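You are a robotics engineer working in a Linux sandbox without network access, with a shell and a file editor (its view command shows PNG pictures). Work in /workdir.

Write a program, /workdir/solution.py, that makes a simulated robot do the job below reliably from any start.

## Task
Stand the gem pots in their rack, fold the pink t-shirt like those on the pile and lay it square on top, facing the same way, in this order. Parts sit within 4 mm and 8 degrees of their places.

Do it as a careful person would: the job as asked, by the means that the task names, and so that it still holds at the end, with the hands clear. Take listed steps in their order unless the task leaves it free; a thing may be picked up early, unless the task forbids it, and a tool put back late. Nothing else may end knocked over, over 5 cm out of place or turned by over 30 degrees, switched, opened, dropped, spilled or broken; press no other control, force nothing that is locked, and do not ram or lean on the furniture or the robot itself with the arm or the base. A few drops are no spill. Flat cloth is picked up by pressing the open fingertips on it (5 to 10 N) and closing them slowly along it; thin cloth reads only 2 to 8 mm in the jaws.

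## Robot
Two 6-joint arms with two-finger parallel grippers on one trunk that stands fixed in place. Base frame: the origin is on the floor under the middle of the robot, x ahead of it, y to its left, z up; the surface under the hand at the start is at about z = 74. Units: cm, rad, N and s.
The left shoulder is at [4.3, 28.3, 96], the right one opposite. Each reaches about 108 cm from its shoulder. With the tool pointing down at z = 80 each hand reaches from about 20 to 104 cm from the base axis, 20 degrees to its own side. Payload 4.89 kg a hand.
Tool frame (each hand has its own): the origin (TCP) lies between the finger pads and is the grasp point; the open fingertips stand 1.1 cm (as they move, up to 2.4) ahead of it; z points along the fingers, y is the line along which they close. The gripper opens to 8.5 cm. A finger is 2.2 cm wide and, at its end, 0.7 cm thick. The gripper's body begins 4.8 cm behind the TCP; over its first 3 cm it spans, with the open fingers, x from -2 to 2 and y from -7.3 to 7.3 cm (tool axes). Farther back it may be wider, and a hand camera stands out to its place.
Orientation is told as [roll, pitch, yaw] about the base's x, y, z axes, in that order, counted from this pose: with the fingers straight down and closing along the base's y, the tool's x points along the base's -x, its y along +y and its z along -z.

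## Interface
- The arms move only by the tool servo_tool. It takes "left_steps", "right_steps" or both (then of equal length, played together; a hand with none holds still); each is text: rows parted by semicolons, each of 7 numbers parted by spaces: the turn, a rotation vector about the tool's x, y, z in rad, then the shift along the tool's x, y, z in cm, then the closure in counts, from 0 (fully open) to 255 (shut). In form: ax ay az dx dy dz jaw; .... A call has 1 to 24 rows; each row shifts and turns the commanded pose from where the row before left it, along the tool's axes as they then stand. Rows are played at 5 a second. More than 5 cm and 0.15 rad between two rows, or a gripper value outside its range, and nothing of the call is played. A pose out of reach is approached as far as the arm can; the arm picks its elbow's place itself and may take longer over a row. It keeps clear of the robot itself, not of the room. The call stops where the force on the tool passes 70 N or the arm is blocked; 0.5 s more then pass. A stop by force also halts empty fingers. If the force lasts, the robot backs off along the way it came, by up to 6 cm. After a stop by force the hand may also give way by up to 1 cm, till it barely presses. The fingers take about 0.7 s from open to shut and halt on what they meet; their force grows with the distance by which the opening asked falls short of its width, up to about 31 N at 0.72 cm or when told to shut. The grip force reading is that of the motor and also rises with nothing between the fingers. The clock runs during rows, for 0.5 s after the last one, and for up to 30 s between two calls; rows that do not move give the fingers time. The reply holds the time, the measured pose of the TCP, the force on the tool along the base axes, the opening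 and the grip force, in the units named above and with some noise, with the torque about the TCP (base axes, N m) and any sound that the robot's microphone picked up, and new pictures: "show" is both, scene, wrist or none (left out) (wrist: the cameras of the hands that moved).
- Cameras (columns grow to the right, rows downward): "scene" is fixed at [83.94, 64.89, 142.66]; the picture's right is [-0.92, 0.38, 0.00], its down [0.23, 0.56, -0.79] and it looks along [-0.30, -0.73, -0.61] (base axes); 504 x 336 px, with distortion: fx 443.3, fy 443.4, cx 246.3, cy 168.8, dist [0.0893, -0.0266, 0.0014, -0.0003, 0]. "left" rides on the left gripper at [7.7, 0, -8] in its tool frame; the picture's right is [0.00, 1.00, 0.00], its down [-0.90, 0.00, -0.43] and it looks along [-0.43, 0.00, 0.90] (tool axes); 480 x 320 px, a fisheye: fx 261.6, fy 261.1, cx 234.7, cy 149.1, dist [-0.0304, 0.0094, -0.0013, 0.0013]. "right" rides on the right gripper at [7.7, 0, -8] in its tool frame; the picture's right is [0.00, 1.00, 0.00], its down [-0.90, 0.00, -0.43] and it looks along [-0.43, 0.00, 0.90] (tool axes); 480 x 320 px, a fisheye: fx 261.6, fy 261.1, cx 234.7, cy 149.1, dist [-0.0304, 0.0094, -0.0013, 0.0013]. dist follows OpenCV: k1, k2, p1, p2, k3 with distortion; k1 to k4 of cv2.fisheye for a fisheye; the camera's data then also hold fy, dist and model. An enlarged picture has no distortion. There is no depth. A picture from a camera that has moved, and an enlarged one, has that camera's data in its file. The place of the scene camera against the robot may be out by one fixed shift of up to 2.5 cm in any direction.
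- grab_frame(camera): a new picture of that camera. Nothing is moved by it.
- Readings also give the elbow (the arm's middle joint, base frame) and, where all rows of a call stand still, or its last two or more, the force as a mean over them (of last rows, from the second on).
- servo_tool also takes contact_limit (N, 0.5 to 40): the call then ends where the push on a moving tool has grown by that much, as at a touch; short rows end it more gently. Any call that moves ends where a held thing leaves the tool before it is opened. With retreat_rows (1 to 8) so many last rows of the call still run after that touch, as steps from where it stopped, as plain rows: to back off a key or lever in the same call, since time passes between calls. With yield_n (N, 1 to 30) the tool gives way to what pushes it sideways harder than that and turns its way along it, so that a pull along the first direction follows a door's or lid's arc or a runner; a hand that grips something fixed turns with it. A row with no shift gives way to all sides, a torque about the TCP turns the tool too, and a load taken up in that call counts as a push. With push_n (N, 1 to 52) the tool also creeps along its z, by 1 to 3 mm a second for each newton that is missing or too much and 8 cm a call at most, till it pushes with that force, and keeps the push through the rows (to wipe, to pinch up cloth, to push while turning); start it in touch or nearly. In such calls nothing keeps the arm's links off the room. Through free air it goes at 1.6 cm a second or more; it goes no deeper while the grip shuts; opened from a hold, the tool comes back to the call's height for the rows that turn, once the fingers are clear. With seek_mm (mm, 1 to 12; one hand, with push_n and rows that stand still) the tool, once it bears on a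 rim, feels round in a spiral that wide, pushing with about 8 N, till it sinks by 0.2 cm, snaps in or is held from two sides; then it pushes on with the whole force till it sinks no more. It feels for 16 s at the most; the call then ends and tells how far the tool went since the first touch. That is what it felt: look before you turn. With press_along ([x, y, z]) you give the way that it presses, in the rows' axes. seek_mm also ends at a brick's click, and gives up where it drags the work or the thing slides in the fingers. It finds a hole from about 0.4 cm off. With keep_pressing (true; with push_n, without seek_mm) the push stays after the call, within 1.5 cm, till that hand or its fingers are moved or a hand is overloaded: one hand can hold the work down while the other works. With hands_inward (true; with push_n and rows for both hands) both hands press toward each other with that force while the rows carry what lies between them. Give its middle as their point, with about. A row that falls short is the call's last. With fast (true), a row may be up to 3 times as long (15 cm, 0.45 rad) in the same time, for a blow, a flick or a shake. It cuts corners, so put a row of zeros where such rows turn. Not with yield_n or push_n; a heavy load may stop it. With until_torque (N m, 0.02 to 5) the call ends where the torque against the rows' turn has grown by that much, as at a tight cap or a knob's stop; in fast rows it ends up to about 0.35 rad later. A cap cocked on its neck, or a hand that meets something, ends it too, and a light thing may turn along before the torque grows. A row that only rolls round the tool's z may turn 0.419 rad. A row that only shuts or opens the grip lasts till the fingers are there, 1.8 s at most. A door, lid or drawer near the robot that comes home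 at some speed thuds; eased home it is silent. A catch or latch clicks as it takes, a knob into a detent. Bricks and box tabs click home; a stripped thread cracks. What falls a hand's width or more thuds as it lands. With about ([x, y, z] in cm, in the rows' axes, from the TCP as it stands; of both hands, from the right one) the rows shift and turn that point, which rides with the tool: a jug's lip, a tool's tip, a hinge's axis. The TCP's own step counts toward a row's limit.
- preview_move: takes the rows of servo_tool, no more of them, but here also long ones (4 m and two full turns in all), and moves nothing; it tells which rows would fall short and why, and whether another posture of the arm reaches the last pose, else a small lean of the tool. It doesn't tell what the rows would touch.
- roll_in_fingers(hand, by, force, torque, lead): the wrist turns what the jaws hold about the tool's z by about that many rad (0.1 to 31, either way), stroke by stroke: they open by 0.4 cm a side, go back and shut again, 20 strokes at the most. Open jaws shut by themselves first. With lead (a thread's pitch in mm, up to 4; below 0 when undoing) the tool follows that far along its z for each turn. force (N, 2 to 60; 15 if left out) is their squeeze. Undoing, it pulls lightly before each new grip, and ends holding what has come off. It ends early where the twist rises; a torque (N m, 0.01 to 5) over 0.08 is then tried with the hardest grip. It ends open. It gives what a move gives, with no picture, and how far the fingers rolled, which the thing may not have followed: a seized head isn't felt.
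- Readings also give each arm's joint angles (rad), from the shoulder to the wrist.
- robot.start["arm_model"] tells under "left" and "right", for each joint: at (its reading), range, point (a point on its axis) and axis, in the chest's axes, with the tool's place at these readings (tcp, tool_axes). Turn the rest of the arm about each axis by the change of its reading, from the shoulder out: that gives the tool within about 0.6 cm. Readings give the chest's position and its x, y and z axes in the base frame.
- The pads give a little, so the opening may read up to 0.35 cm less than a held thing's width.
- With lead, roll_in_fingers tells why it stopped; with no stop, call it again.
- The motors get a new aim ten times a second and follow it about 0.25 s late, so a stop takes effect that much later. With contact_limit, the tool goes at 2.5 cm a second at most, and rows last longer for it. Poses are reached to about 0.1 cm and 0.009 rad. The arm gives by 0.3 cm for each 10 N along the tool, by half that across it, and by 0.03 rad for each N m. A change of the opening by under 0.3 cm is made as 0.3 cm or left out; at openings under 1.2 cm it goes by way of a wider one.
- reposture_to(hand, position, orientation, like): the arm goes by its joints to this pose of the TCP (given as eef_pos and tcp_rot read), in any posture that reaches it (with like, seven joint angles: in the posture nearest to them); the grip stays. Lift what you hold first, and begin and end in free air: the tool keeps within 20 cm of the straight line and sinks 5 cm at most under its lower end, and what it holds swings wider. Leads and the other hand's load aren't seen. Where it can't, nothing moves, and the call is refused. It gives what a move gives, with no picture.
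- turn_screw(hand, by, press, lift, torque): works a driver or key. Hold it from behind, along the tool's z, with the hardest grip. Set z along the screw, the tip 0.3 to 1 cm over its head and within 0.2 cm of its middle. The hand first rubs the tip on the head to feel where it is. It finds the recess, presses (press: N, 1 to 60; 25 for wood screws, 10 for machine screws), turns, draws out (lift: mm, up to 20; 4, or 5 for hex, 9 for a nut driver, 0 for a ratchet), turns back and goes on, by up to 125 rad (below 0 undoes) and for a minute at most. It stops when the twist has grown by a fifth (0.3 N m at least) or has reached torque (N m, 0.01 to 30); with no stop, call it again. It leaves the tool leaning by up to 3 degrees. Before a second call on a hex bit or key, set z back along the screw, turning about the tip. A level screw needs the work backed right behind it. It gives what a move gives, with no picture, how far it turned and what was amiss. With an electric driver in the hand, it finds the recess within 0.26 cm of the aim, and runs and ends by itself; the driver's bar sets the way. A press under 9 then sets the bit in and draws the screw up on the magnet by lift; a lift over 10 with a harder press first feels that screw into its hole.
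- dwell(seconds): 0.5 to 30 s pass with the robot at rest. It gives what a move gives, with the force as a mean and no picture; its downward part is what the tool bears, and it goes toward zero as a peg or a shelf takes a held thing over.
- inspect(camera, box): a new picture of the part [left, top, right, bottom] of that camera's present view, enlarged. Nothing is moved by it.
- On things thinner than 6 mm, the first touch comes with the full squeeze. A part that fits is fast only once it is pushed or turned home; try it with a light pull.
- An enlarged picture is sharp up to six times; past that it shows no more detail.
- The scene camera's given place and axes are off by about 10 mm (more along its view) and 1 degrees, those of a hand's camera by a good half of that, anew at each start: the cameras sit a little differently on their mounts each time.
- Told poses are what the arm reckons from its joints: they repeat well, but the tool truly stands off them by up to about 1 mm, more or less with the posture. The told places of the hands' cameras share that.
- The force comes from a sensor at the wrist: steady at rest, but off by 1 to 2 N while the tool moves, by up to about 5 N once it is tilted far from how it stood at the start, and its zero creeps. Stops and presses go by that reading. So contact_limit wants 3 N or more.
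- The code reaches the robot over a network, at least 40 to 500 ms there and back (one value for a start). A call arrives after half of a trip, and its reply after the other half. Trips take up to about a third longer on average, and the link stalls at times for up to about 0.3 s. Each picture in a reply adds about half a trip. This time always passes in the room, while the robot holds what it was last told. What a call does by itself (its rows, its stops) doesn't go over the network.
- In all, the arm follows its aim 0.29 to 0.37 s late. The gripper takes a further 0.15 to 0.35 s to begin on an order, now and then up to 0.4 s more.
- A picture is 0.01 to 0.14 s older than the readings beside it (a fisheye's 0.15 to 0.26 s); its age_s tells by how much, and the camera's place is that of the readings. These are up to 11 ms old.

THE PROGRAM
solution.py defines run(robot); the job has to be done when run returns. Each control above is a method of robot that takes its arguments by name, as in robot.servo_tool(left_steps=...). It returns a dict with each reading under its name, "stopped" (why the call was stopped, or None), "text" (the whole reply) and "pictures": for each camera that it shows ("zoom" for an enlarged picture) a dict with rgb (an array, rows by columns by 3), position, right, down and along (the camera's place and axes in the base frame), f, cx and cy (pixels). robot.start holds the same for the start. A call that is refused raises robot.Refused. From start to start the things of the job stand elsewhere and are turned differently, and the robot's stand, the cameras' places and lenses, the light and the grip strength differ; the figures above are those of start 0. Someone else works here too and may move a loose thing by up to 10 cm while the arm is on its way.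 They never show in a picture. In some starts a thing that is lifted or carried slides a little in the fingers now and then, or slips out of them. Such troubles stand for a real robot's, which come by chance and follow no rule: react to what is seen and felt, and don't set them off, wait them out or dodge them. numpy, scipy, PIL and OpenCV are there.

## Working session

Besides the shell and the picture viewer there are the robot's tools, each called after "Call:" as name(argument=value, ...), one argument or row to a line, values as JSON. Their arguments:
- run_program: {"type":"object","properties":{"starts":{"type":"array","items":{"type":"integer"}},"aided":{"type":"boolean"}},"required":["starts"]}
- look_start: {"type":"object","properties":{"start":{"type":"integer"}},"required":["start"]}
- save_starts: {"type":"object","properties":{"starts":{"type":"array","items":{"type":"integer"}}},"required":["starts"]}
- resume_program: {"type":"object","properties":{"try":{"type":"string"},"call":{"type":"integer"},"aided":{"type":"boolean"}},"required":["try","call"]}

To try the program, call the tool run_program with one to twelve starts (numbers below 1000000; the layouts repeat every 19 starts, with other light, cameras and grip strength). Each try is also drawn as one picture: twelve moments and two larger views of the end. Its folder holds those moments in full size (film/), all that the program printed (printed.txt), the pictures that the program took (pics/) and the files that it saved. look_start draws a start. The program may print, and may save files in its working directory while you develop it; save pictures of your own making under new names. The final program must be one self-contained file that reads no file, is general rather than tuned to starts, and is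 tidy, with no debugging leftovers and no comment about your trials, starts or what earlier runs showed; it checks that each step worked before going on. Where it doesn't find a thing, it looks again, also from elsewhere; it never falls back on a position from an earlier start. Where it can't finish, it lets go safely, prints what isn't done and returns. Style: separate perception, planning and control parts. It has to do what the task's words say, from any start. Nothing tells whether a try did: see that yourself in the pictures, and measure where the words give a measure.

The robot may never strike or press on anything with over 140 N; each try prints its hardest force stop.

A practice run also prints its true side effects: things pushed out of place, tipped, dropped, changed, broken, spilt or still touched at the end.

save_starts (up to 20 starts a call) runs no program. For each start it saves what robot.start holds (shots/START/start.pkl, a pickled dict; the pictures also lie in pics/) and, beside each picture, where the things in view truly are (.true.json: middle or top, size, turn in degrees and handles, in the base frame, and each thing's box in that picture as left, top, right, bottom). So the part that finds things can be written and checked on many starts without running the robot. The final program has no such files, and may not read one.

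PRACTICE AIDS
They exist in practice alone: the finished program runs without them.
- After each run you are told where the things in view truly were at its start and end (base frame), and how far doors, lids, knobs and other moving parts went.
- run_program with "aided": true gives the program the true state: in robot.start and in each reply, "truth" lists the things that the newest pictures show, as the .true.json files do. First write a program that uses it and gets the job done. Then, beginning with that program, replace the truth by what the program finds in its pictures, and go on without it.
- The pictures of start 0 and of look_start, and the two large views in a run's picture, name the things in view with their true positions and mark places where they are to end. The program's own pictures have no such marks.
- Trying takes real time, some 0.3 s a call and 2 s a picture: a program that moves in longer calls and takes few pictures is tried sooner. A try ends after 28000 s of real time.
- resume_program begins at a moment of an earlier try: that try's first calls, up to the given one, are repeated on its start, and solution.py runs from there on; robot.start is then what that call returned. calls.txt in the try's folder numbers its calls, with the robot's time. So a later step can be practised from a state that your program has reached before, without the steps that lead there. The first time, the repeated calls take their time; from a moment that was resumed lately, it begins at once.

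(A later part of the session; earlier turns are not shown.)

View /workdir/view/scene_0.png

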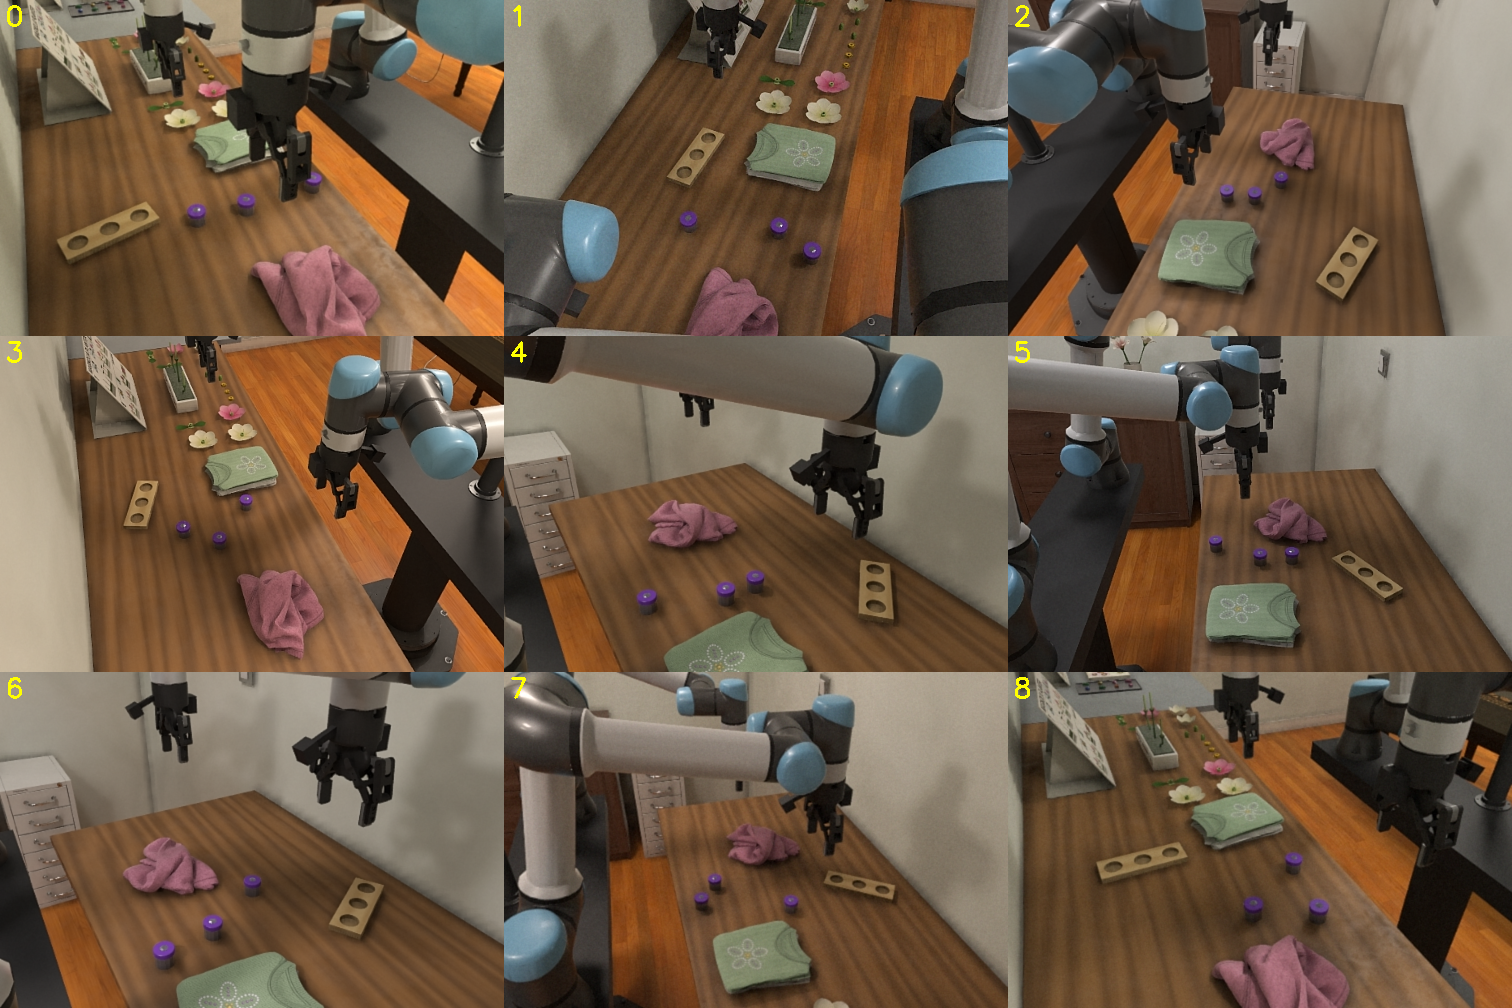

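View /workdir/view/scene_1.png

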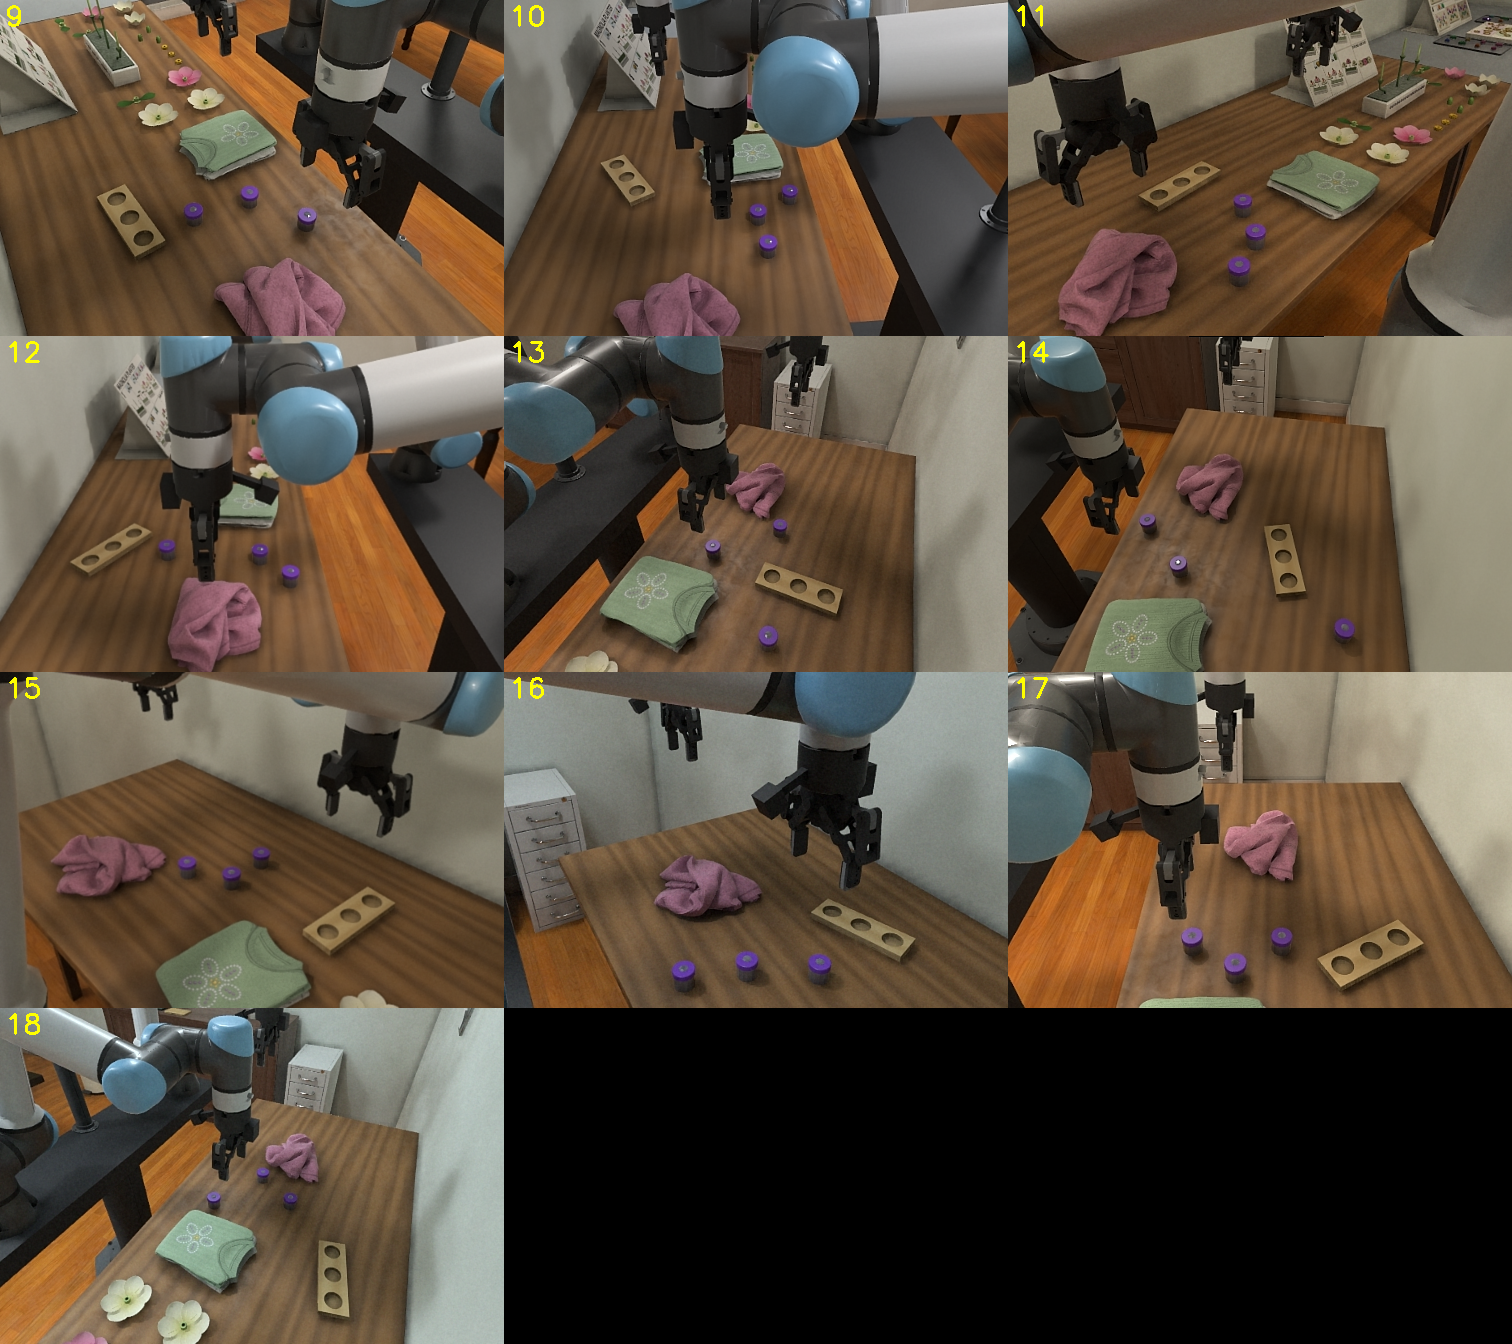

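```bash
cd /workdir; python3 -c "
import json,pickle, numpy as np
for i in range(19):
    T={}
    for c in ['scene','left','right']:
        for t in json.load(open(f'shots/{i}/pics/000_{c}.true.json'))['things']:
            T[(t['name'],tuple(t['centre']))]=t
    d=pickle.load(open(f'shots/{i}/start.pkl','rb'))
    print('==',i,'scene',d['pictures']['scene']['position'],round(d['pictures']['scene']['f']),'L',d['left_eef_pos'],'R',d['right_eef_pos'], d['pictures']['left']['f'], d['pictures']['left']['model'],d['pictures']['left']['rgb'].shape)
    for (n,c),t in sorted(T.items()):
        if 'pink t' in n:
            oc=np.array(t['own_corners']+[t['neck']])[:,:2]-c[:2]
            print('  ',n,c,t['top_z'],t['lies_open'],np.round(np.linalg.norm(oc,axis=1),1),np.round(np.degrees(np.arctan2(oc[:,1],oc[:,0]))))
        elif 'petal' in n or 'pot' in n or 'shirt' in n: print('  ',n,c,t.get('size'),t.get('yaw'),t.get('foot_top_z'))
        else: print('  ',n,c)
"
```

```text
== 0 scene [ 83.94  64.89 142.66] 443 L [62.24, 21.38, 108.76] R [63.54, -25.15, 100.65] 261.6 fisheye (320, 480, 3)
   folded green t-shirt (45.5, -32.7, 77.1) [18.9, 22.9, 2.1] -86.0 [76.1, 78.2]
   folded white t-shirt (46.7, -32.1, 75.0) [18.9, 22.9, 2.1] -89.0 [73.8, 76.2]
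   gem pot (35.7, -8.8, 75.9) [4.0, 4.0, 3.8] -45.0 [74.0, 77.8]
   gem pot (53.6, -7.8, 75.9) [4.0, 4.0, 3.8] -96.0 [74.0, 77.8]
   gem pot (65.0, -8.9, 75.9) [4.0, 4.0, 3.8] 172.0 [74.0, 77.8]
   pink t-shirt (51.3, 19.5, 76.6) 81.3 0.24 [ 1.8  5.4  9.5  9.8 11.5] [-29. 100. 105. -57.  82.]
   pot rack (83.2, -12.9, 74.8) [20.0, 6.8, 1.7] 13.0 [74.0, 75.7]
   wide petal ring (40.8, -51.7, 75.1) [10.9, 10.3, 2.3] -80.0 [74.0, 76.3]
   wide petal ring (55.8, -51.7, 75.1) [10.9, 10.3, 2.3] -90.0 [74.0, 76.3]
== 1 scene [ 33.92  53.15 164.63] 443 L [69.54, 36.5, 102.95] R [63.73, -27.44, 102.69] 261.6 fisheye (320, 480, 3)
   folded green t-shirt (46.2, -27.1, 77.1) [18.9, 22.9, 2.1] -90.0 [76.1, 78.2]
   folded white t-shirt (47.2, -26.8, 75.0) [18.9, 22.9, 2.1] -92.0 [73.8, 76.2]
   gem pot (35.1, 0.8, 75.9) [4.0, 4.0, 3.8] 138.0 [74.0, 77.8]
   gem pot (43.8, -3.4, 75.9) [4.0, 4.0, 3.8] -127.0 [74.0, 77.8]
   gem pot (64.9, 0.6, 75.9) [4.0, 4.0, 3.8] 32.0 [74.0, 77.8]
   leaf pair (57.8, -58.0, 74.6)
   pink t-shirt (48.5, 21.6, 76.6) 81.3 0.24 [ 1.9  5.3  9.4  9.9 11.5] [-36.  93.  99. -64.  75.]
   pot rack (71.0, -20.5, 74.8) [20.0, 6.8, 1.7] 82.0 [74.0, 75.7]
   wide petal ring (40.8, -46.7, 75.1) [10.9, 10.3, 2.3] -80.0 [74.0, 76.3]
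   wide petal ring (55.8, -46.7, 75.1) [10.9, 10.3, 2.3] -90.0 [74.0, 76.3]
== 2 scene [ 72.91 -65.32 146.83] 345 L [56.5, 31.1, 104.86] R [51.95, -21.0, 106.62] 261.6 fisheye (320, 480, 3)
   folded green t-shirt (51.6, -20.3, 77.1) [18.9, 22.9, 2.1] -83.0 [76.1, 78.2]
   folded white t-shirt (52.8, -19.4, 75.0) [18.9, 22.9, 2.1] -86.0 [73.8, 76.2]
   gem pot (50.1, 0.0, 75.9) [4.0, 4.0, 3.8] -82.0 [74.0, 77.8]
   gem pot (58.1, 0.8, 75.9) [4.0, 4.0, 3.8] -136.0 [74.0, 77.8]
   gem pot (64.5, 8.8, 75.9) [4.0, 4.0, 3.8] 142.0 [74.0, 77.8]
   pink t-shirt (64.8, 27.7, 76.6) 81.3 0.24 [ 1.8  5.4  9.6  9.9 11.6] [-27. 102. 108. -54.  85.]
   pot rack (84.9, -14.4, 74.8) [20.0, 6.8, 1.7] 65.0 [74.0, 75.7]
   wide petal ring (45.8, -41.7, 75.1) [10.9, 10.3, 2.3] -80.0 [74.0, 76.3]
   wide petal ring (60.8, -41.7, 75.1) [10.9, 10.3, 2.3] -90.0 [74.0, 76.3]
== 3 scene [ 90.63  73.77 174.65] 443 L [53.89, 15.59, 109.59] R [65.2, -43.45, 109.56] 261.6 fisheye (320, 480, 3)
   folded green t-shirt (57.7, -35.9, 77.1) [18.9, 22.9, 2.1] -89.0 [76.1, 78.2]
   folded white t-shirt (58.7, -35.5, 75.0) [18.9, 22.9, 2.1] -92.0 [73.8, 76.2]
   gem pot (60.7, -20.4, 75.9) [4.0, 4.0, 3.8] 85.0 [74.0, 77.8]
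   gem pot (72.7, -7.9, 75.9) [4.0, 4.0, 3.8] 117.0 [74.0, 77.8]
   gem pot (81.7, -15.2, 75.9) [4.0, 4.0, 3.8] 74.0 [74.0, 77.8]
   leaf pair (67.8, -68.0, 74.6)
   pink t-shirt (64.0, 16.8, 76.6) 81.3 0.24 [ 1.9  5.3  9.4  9.9 11.4] [-35.  93. 100. -62.  76.]
   pot rack (91.7, -30.8, 74.8) [20.0, 6.8, 1.7] 70.0 [74.0, 75.7]
   wide petal ring (50.8, -56.7, 75.1) [10.9, 10.3, 2.3] -80.0 [74.0, 76.3]
   wide petal ring (65.8, -56.7, 75.1) [10.9, 10.3, 2.3] -90.0 [74.0, 76.3]
== 4 scene [ 12.87 -73.42 137.2 ] 443 L [58.12, 25.55, 106.65] R [58.53, -26.73, 102.93] 261.6 fisheye (320, 480, 3)
   folded green t-shirt (42.0, -22.4, 77.1) [18.9, 22.9, 2.1] -87.0 [76.1, 78.2]
   folded white t-shirt (43.1, -21.8, 75.0) [18.9, 22.9, 2.1] -90.0 [73.8, 76.2]
   gem pot (34.1, 1.9, 75.9) [4.0, 4.0, 3.8] 108.0 [74.0, 77.8]
   gem pot (49.5, -4.3, 75.9) [4.0, 4.0, 3.8] 144.0 [74.0, 77.8]
   gem pot (57.3, -3.9, 75.9) [4.0, 4.0, 3.8] 146.0 [74.0, 77.8]
   leaf pair (52.8, -53.0, 74.6)
   pink t-shirt (55.1, 27.7, 76.6) 81.3 0.24 [ 1.9  5.3  9.4 10.  11.5] [ -6. 123. 130. -31. 106.]
   pot rack (80.0, -18.5, 74.8) [20.0, 6.8, 1.7] 45.0 [74.0, 75.7]
   wide petal ring (35.8, -41.7, 75.1) [10.9, 10.3, 2.3] -80.0 [74.0, 76.3]
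   wide petal ring (50.8, -41.7, 75.1) [10.9, 10.3, 2.3] -90.0 [74.0, 76.3]
== 5 scene [  50.5  -107.61  152.83] 443 L [62.69, 23.11, 107.41] R [53.46, -16.89, 106.84] 261.6 fisheye (320, 480, 3)
   folded green t-shirt (54.5, -26.7, 77.1) [18.9, 22.9, 2.1] -94.0 [76.1, 78.2]
   folded white t-shirt (55.5, -26.8, 75.0) [18.9, 22.9, 2.1] -97.0 [73.8, 76.2]
   gem pot (45.2, 3.2, 75.9) [4.0, 4.0, 3.8] 139.0 [74.0, 77.8]
   gem pot (58.0, -4.5, 75.9) [4.0, 4.0, 3.8] 166.0 [74.0, 77.8]
   gem pot (67.2, -4.5, 75.9) [4.0, 4.0, 3.8] 102.0 [74.0, 77.8]
   pink t-shirt (69.0, 13.6, 76.6) 81.3 0.24 [ 1.9  5.4  9.5  9.8 11.5] [-16. 114. 120. -42.  97.]
   pot rack (86.4, -13.0, 74.8) [20.0, 6.8, 1.7] -61.0 [74.0, 75.7]
== 6 scene [ 12.78 -69.47 135.33] 443 L [50.77, 23.85, 104.84] R [58.2, -23.65, 108.31] 261.6 fisheye (320, 480, 3)
   folded green t-shirt (41.5, -24.6, 77.1) [18.9, 22.9, 2.1] -100.0 [76.1, 78.2]
   folded white t-shirt (42.4, -24.9, 75.0) [18.9, 22.9, 2.1] -102.0 [73.8, 76.2]
   gem pot (33.8, -5.9, 75.9) [4.0, 4.0, 3.8] -173.0 [74.0, 77.8]
   gem pot (45.3, -3.7, 75.9) [4.0, 4.0, 3.8] -49.0 [74.0, 77.8]
   gem pot (60.2, 4.9, 75.9) [4.0, 4.0, 3.8] -4.0 [74.0, 77.8]
   pink t-shirt (46.6, 22.2, 76.6) 81.3 0.24 [ 1.9  5.3  9.5  9.9 11.5] [-32.  98. 103. -58.  80.]
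   pot rack (77.4, -12.3, 74.8) [20.0, 6.8, 1.7] 31.0 [74.0, 75.7]
   wide petal ring (50.8, -46.7, 75.1) [10.9, 10.3, 2.3] -90.0 [74.0, 76.3]
== 7 scene [  28.25 -110.28  159.35] 443 L [57.97, 13.35, 99.73] R [64.67, -35.35, 107.8] 261.6 fisheye (320, 480, 3)
   folded green t-shirt (51.8, -36.1, 77.1) [18.9, 22.9, 2.1] -90.0 [76.1, 78.2]
   folded white t-shirt (52.8, -35.9, 75.0) [18.9, 22.9, 2.1] -92.0 [73.8, 76.2]
   gem pot (41.2, -12.2, 75.9) [4.0, 4.0, 3.8] -154.0 [74.0, 77.8]
   gem pot (46.7, -4.7, 75.9) [4.0, 4.0, 3.8] 108.0 [74.0, 77.8]
   gem pot (65.3, -20.2, 75.9) [4.0, 4.0, 3.8] 58.0 [74.0, 77.8]
   pink t-shirt (65.8, 11.0, 76.6) 81.3 0.24 [ 1.9  5.3  9.5  9.9 11.5] [  3. 133. 138. -24. 115.]
   pot rack (88.4, -16.6, 74.8) [20.0, 6.8, 1.7] -37.0 [74.0, 75.7]
   wide petal ring (45.9, -56.6, 75.1) [10.9, 10.3, 2.3] -80.0 [74.0, 76.3]
   wide petal ring (60.8, -56.6, 75.1) [10.9, 10.3, 2.3] -90.0 [74.0, 76.3]
== 8 scene [ 92.31  73.52 138.43] 443 L [51.93, 32.12, 104.02] R [59.74, -13.4, 101.76] 261.6 fisheye (320, 480, 3)
   folded green t-shirt (57.2, -23.2, 77.1) [18.9, 22.9, 2.1] -83.0 [76.1, 78.2]
   folded white t-shirt (58.3, -22.3, 75.0) [18.9, 22.9, 2.1] -86.0 [73.8, 76.2]
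   gem pot (51.4, 0.1, 75.9) [4.0, 4.0, 3.8] -41.0 [74.0, 77.8]
   gem pot (53.9, 16.4, 75.9) [4.0, 4.0, 3.8] -12.0 [74.0, 77.8]
   gem pot (66.2, 10.8, 75.9) [4.0, 4.0, 3.8] 171.0 [74.0, 77.8]
   pink t-shirt (68.7, 30.6, 76.6) 81.3 0.24 [ 1.9  5.4  9.5  9.8 11.5] [-18. 109. 115. -46.  92.]
   pot rack (84.1, -14.9, 74.8) [20.0, 6.8, 1.7] 3.0 [74.0, 75.7]
   wide petal ring (50.8, -41.7, 75.1) [10.9, 10.3, 2.3] -80.0 [74.0, 76.3]
   wide petal ring (65.8, -41.7, 75.1) [10.9, 10.3, 2.3] -90.0 [74.0, 76.3]
== 9 scene [ 90.35  60.16 146.53] 430 L [59.67, 30.13, 106.92] R [54.84, -11.41, 107.66] 261.6 fisheye (320, 480, 3)
   folded green t-shirt (50.5, -15.8, 77.1) [18.9, 22.9, 2.1] -89.0 [76.1, 78.2]
   folded white t-shirt (51.5, -15.4, 75.0) [18.9, 22.9, 2.1] -92.0 [73.8, 76.2]
   gem pot (48.5, 15.7, 75.9) [4.0, 4.0, 3.8] -167.0 [74.0, 77.8]
   gem pot (55.6, 3.7, 75.9) [4.0, 4.0, 3.8] 53.0 [74.0, 77.8]
   gem pot (68.7, 1.7, 75.9) [4.0, 4.0, 3.8] -115.0 [74.0, 77.8]
   pink t-shirt (65.0, 30.4, 76.6) 81.3 0.24 [ 1.9  5.4  9.6  9.8 11.6] [-25. 102. 108. -54.  85.]
   pot rack (80.8, -5.1, 74.8) [20.0, 6.8, 1.7] 94.0 [74.0, 75.7]
   wide petal ring (45.8, -36.7, 75.1) [10.9, 10.3, 2.3] -80.0 [74.0, 76.3]
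   wide petal ring (60.8, -36.7, 75.1) [10.9, 10.3, 2.3] -90.0 [74.0, 76.3]
== 10 scene [ 53.82  62.54 144.72] 420 L [53.1, 18.02, 109.06] R [66.62, -40.6, 101.74] 261.6 fisheye (320, 480, 3)
   folded green t-shirt (47.4, -32.7, 77.1) [18.9, 22.9, 2.1] -83.0 [76.1, 78.2]
   folded white t-shirt (48.6, -31.7, 75.0) [18.9, 22.9, 2.1] -85.0 [73.8, 76.2]
   gem pot (35.9, -16.0, 75.9) [4.0, 4.0, 3.8] -19.0 [74.0, 77.8]
   gem pot (43.4, 0.6, 75.9) [4.0, 4.0, 3.8] 45.0 [74.0, 77.8]
   gem pot (44.6, -9.6, 75.9) [4.0, 4.0, 3.8] -176.0 [74.0, 77.8]
   leaf pair (57.8, -63.0, 74.6)
   pink t-shirt (62.5, 17.8, 76.6) 81.3 0.24 [ 1.9  5.4  9.5  9.9 11.5] [  3. 130. 136. -26. 113.]
   pot rack (78.3, -27.4, 74.8) [20.0, 6.8, 1.7] -59.0 [74.0, 75.7]
   wide petal ring (40.8, -51.7, 75.1) [10.9, 10.3, 2.3] -80.0 [74.0, 76.3]
   wide petal ring (40.9, -65.6, 75.1) [10.9, 10.3, 2.3] -60.0 [74.0, 76.3]
   wide petal ring (55.8, -51.7, 75.1) [10.9, 10.3, 2.3] -90.0 [74.0, 76.3]
== 11 scene [  3.97  63.5  132.9 ] 443 L [50.11, 39.98, 102.26] R [54.86, -11.44, 103.7] 261.6 fisheye (320, 480, 3)
   folded green t-shirt (50.6, -13.2, 77.1) [18.9, 22.9, 2.1] -90.0 [76.1, 78.2]
   folded white t-shirt (51.6, -12.9, 75.0) [18.9, 22.9, 2.1] -92.0 [73.8, 76.2]
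   gem pot (44.9, 21.5, 75.9) [4.0, 4.0, 3.8] 72.0 [74.0, 77.8]
   gem pot (49.0, 12.5, 75.9) [4.0, 4.0, 3.8] -60.0 [74.0, 77.8]
   gem pot (58.0, 6.6, 75.9) [4.0, 4.0, 3.8] 44.0 [74.0, 77.8]
   pink t-shirt (61.2, 36.1, 76.6) 81.3 0.24 [ 1.8  5.3  9.5  9.9 11.5] [  0. 130. 135. -27. 112.]
   pot rack (75.7, 9.1, 74.8) [20.0, 6.8, 1.7] 92.0 [74.0, 75.7]
   wide petal ring (45.8, -36.7, 75.1) [10.9, 10.3, 2.3] -80.0 [74.0, 76.3]
   wide petal ring (60.8, -36.7, 75.1) [10.9, 10.3, 2.3] -90.0 [74.0, 76.3]
== 12 scene [ 58.73  77.44 141.47] 443 L [64.39, 28.56, 105.49] R [67.33, -25.35, 101.16] 261.6 fisheye (320, 480, 3)
   folded green t-shirt (59.7, -31.1, 77.1) [18.9, 22.9, 2.1] -96.0 [76.1, 78.2]
   folded white t-shirt (60.7, -31.4, 75.0) [18.9, 22.9, 2.1] -99.0 [73.8, 76.2]
   gem pot (48.3, 0.6, 75.9) [4.0, 4.0, 3.8] -92.0 [74.0, 77.8]
   gem pot (54.9, -7.7, 75.9) [4.0, 4.0, 3.8] 162.0 [74.0, 77.8]
   gem pot (77.8, -10.2, 75.9) [4.0, 4.0, 3.8] -22.0 [74.0, 77.8]
   pink t-shirt (66.0, 12.1, 76.6) 81.3 0.24 [ 1.8  5.4  9.5  9.8 11.5] [-41.  87.  93. -68.  70.]
   pot rack (91.8, -13.0, 74.8) [20.0, 6.8, 1.7] -128.0 [74.0, 75.7]
   wide petal ring (50.8, -51.7, 75.1) [10.9, 10.3, 2.3] -80.0 [74.0, 76.3]
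   wide petal ring (65.8, -51.7, 75.1) [10.9, 10.3, 2.3] -90.0 [74.0, 76.3]
== 13 scene [ 73.47 -60.69 143.49] 331 L [56.59, 24.16, 106.57] R [51.83, -21.46, 103.61] 261.6 fisheye (320, 480, 3)
   folded green t-shirt (40.0, -26.8, 77.1) [18.9, 22.9, 2.1] -91.0 [76.1, 78.2]
   folded white t-shirt (41.0, -26.6, 75.0) [18.9, 22.9, 2.1] -94.0 [73.8, 76.2]
   gem pot (44.8, -9.7, 75.9) [4.0, 4.0, 3.8] 81.0 [74.0, 77.8]
   gem pot (59.2, 4.0, 75.9) [4.0, 4.0, 3.8] 158.0 [74.0, 77.8]
   gem pot (66.0, -27.4, 75.9) [4.0, 4.0, 3.8] 29.0 [74.0, 77.8]
   pink t-shirt (47.0, 19.3, 76.6) 81.3 0.24 [ 1.9  5.3  9.4  9.9 11.4] [-35.  93. 100. -62.  76.]
   pot rack (68.8, -12.3, 74.8) [20.0, 6.8, 1.7] 177.0 [74.0, 75.7]
   wide petal ring (35.8, -46.7, 75.1) [10.9, 10.3, 2.3] -80.0 [74.0, 76.3]
   wide petal ring (50.8, -46.7, 75.1) [10.9, 10.3, 2.3] -90.0 [74.0, 76.3]
== 14 scene [ 83.46 -63.32 153.45] 387 L [63.47, 25.61, 105.68] R [52.62, -19.3, 101.47] 261.6 fisheye (320, 480, 3)
   folded green t-shirt (57.7, -32.1, 77.1) [18.9, 22.9, 2.1] -83.0 [76.1, 78.2]
   folded white t-shirt (58.8, -31.2, 75.0) [18.9, 22.9, 2.1] -85.0 [73.8, 76.2]
   gem pot (46.1, -2.2, 75.9) [4.0, 4.0, 3.8] 35.0 [74.0, 77.8]
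   gem pot (57.8, -13.8, 75.9) [4.0, 4.0, 3.8] 168.0 [74.0, 77.8]
   gem pot (96.5, -23.2, 75.9) [4.0, 4.0, 3.8] -54.0 [74.0, 77.8]
   pink t-shirt (58.8, 15.3, 76.6) 81.3 0.24 [ 1.9  5.4  9.6  9.8 11.5] [-36.  90.  96. -66.  72.]
   pot rack (81.9, -6.4, 74.8) [20.0, 6.8, 1.7] -73.0 [74.0, 75.7]
   wide petal ring (50.8, -51.7, 75.1) [10.9, 10.3, 2.3] -80.0 [74.0, 76.3]
   wide petal ring (65.8, -51.7, 75.1) [10.9, 10.3, 2.3] -90.0 [74.0, 76.3]
== 15 scene [  7.03 -63.12 136.05] 443 L [68.32, 28.59, 103.17] R [62.62, -32.38, 100.89] 261.6 fisheye (320, 480, 3)
   folded green t-shirt (41.3, -26.1, 77.1) [18.9, 22.9, 2.1] -99.0 [76.1, 78.2]
   folded white t-shirt (42.3, -26.4, 75.0) [18.9, 22.9, 2.1] -102.0 [73.8, 76.2]
   gem pot (55.1, 3.6, 75.9) [4.0, 4.0, 3.8] 63.0 [74.0, 77.8]
   gem pot (59.5, -6.3, 75.9) [4.0, 4.0, 3.8] -14.0 [74.0, 77.8]
   gem pot (69.6, -5.7, 75.9) [4.0, 4.0, 3.8] 173.0 [74.0, 77.8]
   leaf pair (52.8, -58.0, 74.6)
   pink t-shirt (43.2, 18.2, 76.6) 81.3 0.24 [ 1.9  5.3  9.4  9.9 11.4] [ -6. 123. 129. -33. 106.]
   pot rack (68.4, -31.2, 74.8) [20.0, 6.8, 1.7] -5.0 [74.0, 75.7]
   wide petal ring (35.8, -46.7, 75.1) [10.9, 10.3, 2.3] -80.0 [74.0, 76.3]
   wide petal ring (50.8, -46.6, 75.1) [10.9, 10.3, 2.3] -90.0 [74.0, 76.3]
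== 16 scene [ 17.7  -71.13 131.82] 443 L [54.26, 14.05, 106.96] R [50.26, -35.72, 106.05] 261.6 fisheye (320, 480, 3)
   folded green t-shirt (45.0, -42.5, 77.1) [18.9, 22.9, 2.1] -94.0 [76.1, 78.2]
   folded white t-shirt (46.0, -42.6, 75.0) [18.9, 22.9, 2.1] -97.0 [73.8, 76.2]
   gem pot (39.1, -15.2, 75.9) [4.0, 4.0, 3.8] 17.0 [74.0, 77.8]
   gem pot (49.7, -19.1, 75.9) [4.0, 4.0, 3.8] 21.0 [74.0, 77.8]
   gem pot (60.3, -26.4, 75.9) [4.0, 4.0, 3.8] -168.0 [74.0, 77.8]
   pink t-shirt (54.8, 8.1, 76.6) 81.3 0.24 [ 1.9  5.3  9.4  9.9 11.5] [-12. 115. 121. -41.  97.]
   pot rack (76.1, -20.9, 74.8) [20.0, 6.8, 1.7] 107.0 [74.0, 75.7]
   wide petal ring (40.8, -61.7, 75.1) [10.9, 10.3, 2.3] -80.0 [74.0, 76.3]
   wide petal ring (55.8, -61.7, 75.1) [10.9, 10.3, 2.3] -90.0 [74.0, 76.3]
== 17 scene [ 61.57 -60.76 141.03] 441 L [58.2, 21.04, 102.09] R [53.35, -17.16, 101.85] 261.6 fisheye (320, 480, 3)
   folded green t-shirt (55.0, -26.7, 77.1) [18.9, 22.9, 2.1] -93.0 [76.1, 78.2]
   folded white t-shirt (56.0, -26.7, 75.0) [18.9, 22.9, 2.1] -96.0 [73.8, 76.2]
   gem pot (51.7, -4.9, 75.9) [4.0, 4.0, 3.8] 136.0 [74.0, 77.8]
   gem pot (60.0, -11.1, 75.9) [4.0, 4.0, 3.8] -47.0 [74.0, 77.8]
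   gem pot (68.6, -5.1, 75.9) [4.0, 4.0, 3.8] -101.0 [74.0, 77.8]
   pink t-shirt (66.8, 25.9, 76.6) 81.3 0.24 [ 1.8  5.4  9.5  9.9 11.5] [-45.  86.  92. -70.  68.]
   pot rack (85.4, -7.0, 74.8) [20.0, 6.8, 1.7] -151.0 [74.0, 75.7]
   wide petal ring (50.8, -46.7, 75.1) [10.9, 10.3, 2.3] -80.0 [74.0, 76.3]
   wide petal ring (65.8, -46.7, 75.1) [10.9, 10.3, 2.3] -90.0 [74.0, 76.3]
== 18 scene [ 85.27 -71.79 144.14] 328 L [52.98, 18.29, 110.01] R [60.31, -20.28, 100.52] 261.6 fisheye (320, 480, 3)
   folded green t-shirt (56.0, -26.9, 77.1) [18.9, 22.9, 2.1] -94.0 [76.1, 78.2]
   folded white t-shirt (57.0, -27.0, 75.0) [18.9, 22.9, 2.1] -97.0 [73.8, 76.2]
   gem pot (49.4, -11.2, 75.9) [4.0, 4.0, 3.8] -48.0 [74.0, 77.8]
   gem pot (58.6, 5.9, 75.9) [4.0, 4.0, 3.8] -77.0 [74.0, 77.8]
   gem pot (70.5, -1.8, 75.9) [4.0, 4.0, 3.8] 139.0 [74.0, 77.8]
   pink t-shirt (65.1, 20.6, 76.6) 81.3 0.24 [ 2.   5.3  9.5  9.9 11.5] [-15. 111. 118. -43.  94.]
   pot rack (87.7, -21.3, 74.8) [20.0, 6.8, 1.7] -77.0 [74.0, 75.7]
   wide petal ring (45.8, -46.7, 75.1) [10.9, 10.3, 2.3] -80.0 [74.0, 76.3]
   wide petal ring (60.8, -46.7, 75.1) [10.9, 10.3, 2.3] -90.0 [74.0, 76.3]
```

```bash
mkdir -p /workdir/dev && cd /workdir && cat > dev/base.py <<'EOF'
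import time, pickle, os
import numpy as np, cv2
from scipy.spatial.transform import Rotation as Rot, Slerp
R0 = np.diag([-1., 1., -1.])
def rpy_to_R(rpy): return Rot.from_euler('xyz', rpy).as_matrix() @ R0
def R_to_rpy(R): return Rot.from_matrix(R @ R0).as_euler('xyz')
def down(yaw=0., pitch=0., roll=0.):
    return rpy_to_R([roll, pitch, yaw])
class Bot:
    def __init__(s, robot):
        s.r = robot; s.last = robot.start; s.read = dict(robot.start)
        s.p = {}; s.R = {}; s.jaw = {}
        for h in ('left', 'right'):
            s.sync(h); s.jaw[h] = 0 if s.read[h+'_opening'] > 8 else (255 if s.read[h+'_opening'] < 1.5 else int(255*(1-s.read[h+'_opening']/8.5)))
    def sync(s, h):
        s.p[h] = np.array(s.read[h+'_eef_pos'], float); s.R[h] = rpy_to_R(s.read[h+'_tcp_rot'])
    def note(s, rep):
        s.last = rep; s.read.update(rep); return rep
    def rows(s, h, poses):
        p, R = s.p[h], s.R[h]; out = []
        for q, Q, j in poses:
            a = Rot.from_matrix(R.T @ Q).as_rotvec(); d = R.T @ (np.array(q) - p)
            out.append(' '.join('%.5f' % v for v in [*a, *d]) + ' %d' % j); p, R = np.array(q, float), Q
        return ';'.join(out)
    def play(s, paths, **kw):
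        n = len(next(iter(paths.values())))
        for i in range(0, n, 24):
            part = {h: P[i:i+24] for h, P in paths.items()}
            args = {h+'_steps': s.rows(h, P) for h, P in part.items()}
            k = dict(kw)
            if i + 24 < n: k.pop('show', None)
            rep = s.note(s.r.servo_tool(**args, **k))
            for h, P in part.items():
                s.p[h], s.R[h], s.jaw[h] = np.array(P[-1][0], float), P[-1][1], P[-1][2]
            if rep['stopped'] or 'push_n' in kw:
                for h in part: s.sync(h)
            if rep['stopped']:
                print('  stopped:', rep['stopped']); break
        return rep
    def go(s, left=None, right=None, step=4.5, turn=0.14, n=None, **kw):
        T = {h: t for h, t in (('left', left), ('right', right)) if t is not None}
        full = {}
        m = 1
        for h, t in T.items():
            q = np.array(t[0], float) if t[0] is not None else s.p[h]
            Q = t[1] if len(t) > 1 and t[1] is not None else s.R[h]
            j = t[2] if len(t) > 2 else s.jaw[h]
            a = Rot.from_matrix(s.R[h].T @ Q).as_rotvec()
            m = max(m, int(np.ceil(np.linalg.norm(q - s.p[h]) / step)), int(np.ceil(np.linalg.norm(a) / turn)))
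            full[h] = q, a, j
        m = max(m, n or 1)
        paths = {h: [(s.p[h] + (q - s.p[h]) * k / m, s.R[h] @ Rot.from_rotvec(a * k / m).as_matrix(), round(s.jaw[h] + (j - s.jaw[h]) * k / m)) for k in range(1, m + 1)] for h, (q, a, j) in full.items()}
        return s.play(paths, **kw)
    def pic(s, cam, name=None):
        rep = s.note(s.r.grab_frame(camera=cam)); return rep['pictures'][cam]
    def state(s, tag=''):
        r = s.read
        print(tag, 't=%.1f' % r['time_s'], *['%s p=%s rot=%s F=%s open=%.2f grip=%.1f |' % (h[0], r[h+'_eef_pos'], r[h+'_tcp_rot'], r[h+'_force'], r[h+'_opening'], r[h+'_grip_force']) for h in ('left', 'right')])
def shirt(rep):
    return [t for t in rep.get('truth', []) if t['name'].startswith('pink t')]
EOF
cat > /tmp/exp.py <<'EOF'

def run(robot):
    print(os.getcwd(), os.listdir('.'), os.cpu_count())
    b = Bot(robot)
    print(robot.start['truth'])
    t=time.time()
    rep = b.go(left=([58,19.5,110], down(0, 0.44)), right=([53,-32,100], down(0, 0.44)))
    print(rep['text']); print(list(rep.keys())); print(time.time()-t)
    t=time.time(); b.pic('left'); b.pic('right'); print(time.time()-t)
    rep=robot.inspect(camera='left', box=[120,60,360,260]); print(rep['text']); print({k:(v if k!='rgb' else v.shape) for k,v in rep['pictures']['zoom'].items()})
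    rep=robot.inspect(camera='right', box=[100,30,380,290]); print({k:(v if k!='rgb' else v.shape) for k,v in rep['pictures']['zoom'].items()})
    rep=robot.inspect(camera='right', box=[0,0,480,320]); print({k:(v if k!='rgb' else v.shape) for k,v in rep['pictures']['zoom'].items()})
    print(time.time()-t)
    b.go(right=([83,-12,90], down(0, 0.0)))
    b.pic('right')
    rep=robot.inspect(camera='right', box=[160,40,320,260])
    b.go(right=([65,-9,84], down(0, 0.0)))
    rep=robot.inspect(camera='right', box=[160,100,320,260])
    b.state()
    print(time.time()-t)
EOF
cat dev/base.py /tmp/exp.py > solution.py
```

```text
(no output)
```

Call:
run_program(
  starts=[0],
  aided=true,
)

```text
start 0: the program ran to its end; ended at 12 s after 11 calls; force stops 0; side effects: none; picture: runs/003_start0/film.png
truly, at the start (base frame, cm): pot rack middle [83.2, -12.9, 74.8], turned 13.0 degrees; gem pot middle [35.7, -8.8, 75.9], turned -45.0 degrees; gem pot middle [53.6, -7.8, 75.9], turned -96.0 degrees; gem pot middle [65.0, -8.9, 75.9], turned 172.0 degrees; pink t-shirt middle [51.3, 19.5, 76.6], its own corners (two of the hem, then the upper outer ends) [[52.9, 18.6, 74.1], [50.4, 24.8, 74.1], [48.8, 28.7, 74.5], [56.7, 11.3, 74.1]], the middle of its top edge [52.9, 30.9, 74.1], 24% lying open; folded green t-shirt middle [45.5, -32.7, 77.1], turned -86.0 degrees; folded white t-shirt middle [46.7, -32.1, 75.0], turned -89.0 degrees; wide petal ring middle [55.8, -51.7, 75.1], turned -90.0 degrees; wide petal ring middle [40.8, -51.7, 75.1], turned -80.0 degrees
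truly, at the end (base frame, cm): pot rack middle [83.2, -12.9, 74.8], turned 13.0 degrees; gem pot middle [35.7, -8.8, 75.9], turned -45.0 degrees; gem pot middle [53.6, -7.8, 75.9], turned -96.0 degrees; gem pot middle [72.6, -8.2, 75.9], turned 163.0 degrees; pink t-shirt middle [51.3, 19.5, 76.6], its own corners (two of the hem, then the upper outer ends) [[52.9, 18.6, 74.1], [50.4, 24.8, 74.1], [48.8, 28.7, 74.5], [56.7, 11.3, 74.1]], the middle of its top edge [52.9, 30.9, 74.1], 24% lying open; folded white t-shirt middle [46.7, -32.1, 75.0], turned -89.0 degrees; folded green t-shirt middle [45.5, -32.7, 77.1], turned -86.0 degrees; wide petal ring middle [55.8, -51.7, 75.1], turned -90.0 degrees
 76.3]}, {'name': 'wide petal ring', 'centre': [40.8, -51.7, 75.1], 'size': [10.9, 10.3, 2.3], 'yaw': -80.0, 'tilt': 0, 'foot_top_z': [74.0, 76.3]}]
time_s: 2.6
left_eef_pos: [58.0, 19.51, 109.91]
left_tcp_rot: [0.0, 0.438, 0.0]
left_force: [0.4, 0.1, 0.0]
left_wrist_torque: [0.02, 0.07, 0.0]
left_opening: 8.52
left_grip_force: 0.1
left_joint angles: [0.143, 0.401, 0.0, 1.147, 1.114, 1.511, 0.131]
left_elbow: [22.31, 38.9, 135.1]
right_eef_pos: [53.05, -31.98, 99.98]
right_tcp_rot: [0.002, 0.438, 0.002]
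right_force: [-0.6, 1.0, 1.1]
right_wrist_torque: [-0.14, -0.14, 0.08]
right_opening: 8.52
right_grip_force: 0.1
right_joint angles: [-0.059, 0.237, 0.0, 1.621, 1.422, 1.595, -0.056]
right_elbow: [16.01, -41.9, 137.32]
left joints allow a turn about the tool's z of: [3.142, -2.793]
right joints allow a turn about the tool's z of: [2.967, -2.967]
chest position: [-0.0, 0.01, 95.99]
chest axes: [[1.0, 0.0, 0.0], [0.0, 1.0, 0.0], [0.0, 0.0, 1.0]]
['stopped', 'text', 'time_s', 'left_eef_pos', 'left_tcp_rot', 'left_force', 'left_wrist_torque', 'left_opening', 'left_grip_force', 'left_joint angles', 'left_elbow', 'right_eef_pos', 'right_tcp_rot', 'right_force', 'right_wrist_torque', 'right_opening', 'right_grip_force', 'right_joint angles', 'right_elbow', "left joints allow a turn about the tool's z of", "right joints allow a turn about the tool's z of", 'chest position', 'chest axes', 'truth', 'pictures']
1.5632333755493164
2.67960524559021
1.71 times; it has an f, cx and cy of its own
{'position': array([ 54.43,  19.53, 120.46]), 'right': array([7.e-04, 1.e+00, 7.e-04]), 'down': array([ 1.0e+00, -7.0e-04,  6.1e-03]), 'along': array([ 6.1e-03,  7.0e-04, -1.0e+00]), 'f': 446.6, 'cx': 227.3, 'cy': 215.2, 'age_s': 0.188, 'rgb': (480, 480, 3)}
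{'position': array([ 49.55, -32.  , 110.52]), 'right': array([1.e-04, 1.e+00, 1.e-03]), 'down': array([ 1.0e+00, -1.0e-04,  5.5e-03]), 'along': array([ 0.0055,  0.001 , -1.    ]), 'f': 350.2, 'cx': 228.1, 'cy': 216.7, 'age_s': 0.19, 'rgb': (480, 480, 3)}
{'position': array([ 49.55, -32.  , 110.52]), 'right': array([1.e-04, 1.e+00, 1.e-03]), 'down': array([ 1.0e+00, -1.0e-04,  5.5e-03]), 'along': array([ 0.0055,  0.001 , -1.    ]), 'f': 111.9, 'cx': 239.8, 'cy': 239.8, 'age_s': 0.188, 'rgb': (480, 480, 3)}
5.574823617935181
 t=11.3 l p=[58.01, 19.49, 109.88] rot=[0.0, 0.438, 0.0] F=[0.3, 0.1, -0.6] open=8.52 grip=0.2 | r p=[65.02, -9.02, 84.01] rot=[-0.002, 0.0, 0.004] F=[-0.3, 0.0, 0.1] open=8.52 grip=0.1 |
12.250800609588623
```

```bash
cd /workdir; ls -R runs/003_start0; head -c 600 runs/003_start0/printed.txt; echo; cat runs/003_start0/calls.txt; cat > dev/mont.py <<'EOF'
import sys, cv2, numpy as np, glob, os
def mont(files, out, cols=3, h=480):
    ims=[]
    for f in files:
        im=cv2.imread(f) if isinstance(f,str) else f
        im=cv2.resize(im,(int(im.shape[1]*h/im.shape[0]),h),interpolation=cv2.INTER_AREA if im.shape[0]>h else cv2.INTER_CUBIC)
        if isinstance(f,str): cv2.putText(im,os.path.basename(f)[:-4],(4,16),0,0.5,(0,255,255),1,cv2.LINE_AA)
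        ims.append(im)
    rows=[np.hstack(ims[i:i+cols]) for i in range(0,len(ims),cols)]
    W=max(r.shape[1] for r in rows)
    cv2.imwrite(out,np.vstack([np.pad(r,((0,0),(0,W-r.shape[1]),(0,0))) for r in rows]))
if __name__=='__main__':
    mont(sys.argv[3:], '/workdir/view/m.png', int(sys.argv[1]), int(sys.argv[2]))
EOF
python3 dev/mont.py 3 480 runs/003_start0/pics/*zoom*.png
```

```text
runs/003_start0:
calls.txt
film
film.png
pics
printed.txt
solution.py

runs/003_start0/film:
00_0s.png
01_0s.png
02_5s.png
03_5s.png
04_5s.png
05_5s.png
06_11s.png
07_11s.png
08_11s.png
09_11s.png
10_12s.png
11_12s.png

runs/003_start0/pics:
000_left.json
000_left.png
000_right.json
000_right.png
000_scene.json
000_scene.png
002_left.json
002_left.png
003_right.json
003_right.png
004_zoom.json
004_zoom.png
005_zoom.json
005_zoom.png
006_zoom.json
006_zoom.png
009_right.json
009_right.png
010_zoom.json
010_zoom.png
013_zoom.json
013_zoom.png
/workdir/runs/003_start0 ['.link', 'solution.py', 'printed.txt', 'pics'] 2
[{'name': 'pot rack', 'centre': [83.2, -12.9, 74.8], 'size': [20.0, 6.8, 1.7], 'yaw': 13.0, 'tilt': 0, 'foot_top_z': [74.0, 75.7]}, {'name': 'gem pot', 'centre': [35.7, -8.8, 75.9], 'size': [4.0, 4.0, 3.8], 'yaw': -45.0, 'tilt': 0, 'foot_top_z': [74.0, 77.8]}, {'name': 'gem pot', 'centre': [53.6, -7.8, 75.9], 'size': [4.0, 4.0, 3.8], 'yaw': -96.0, 'tilt': 0, 'foot_top_z': [74.0, 77.8]}, {'name': 'gem pot', 'centre': [65.0, -8.9, 75.9], 'size': [4.0, 4.0, 3.8], 'yaw': 172.0, 'tilt': 0, 'foot_top_z': [74.0, 77.8]}, {'name
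1 2.6 s servo_tool
2 3.0 s grab_frame
3 3.5 s grab_frame
4 4.0 s inspect
5 4.5 s inspect
6 5.0 s inspect
7 8.0 s servo_tool
8 8.4 s grab_frame
9 8.9 s inspect
10 11.3 s servo_tool
11 11.8 s inspect
```

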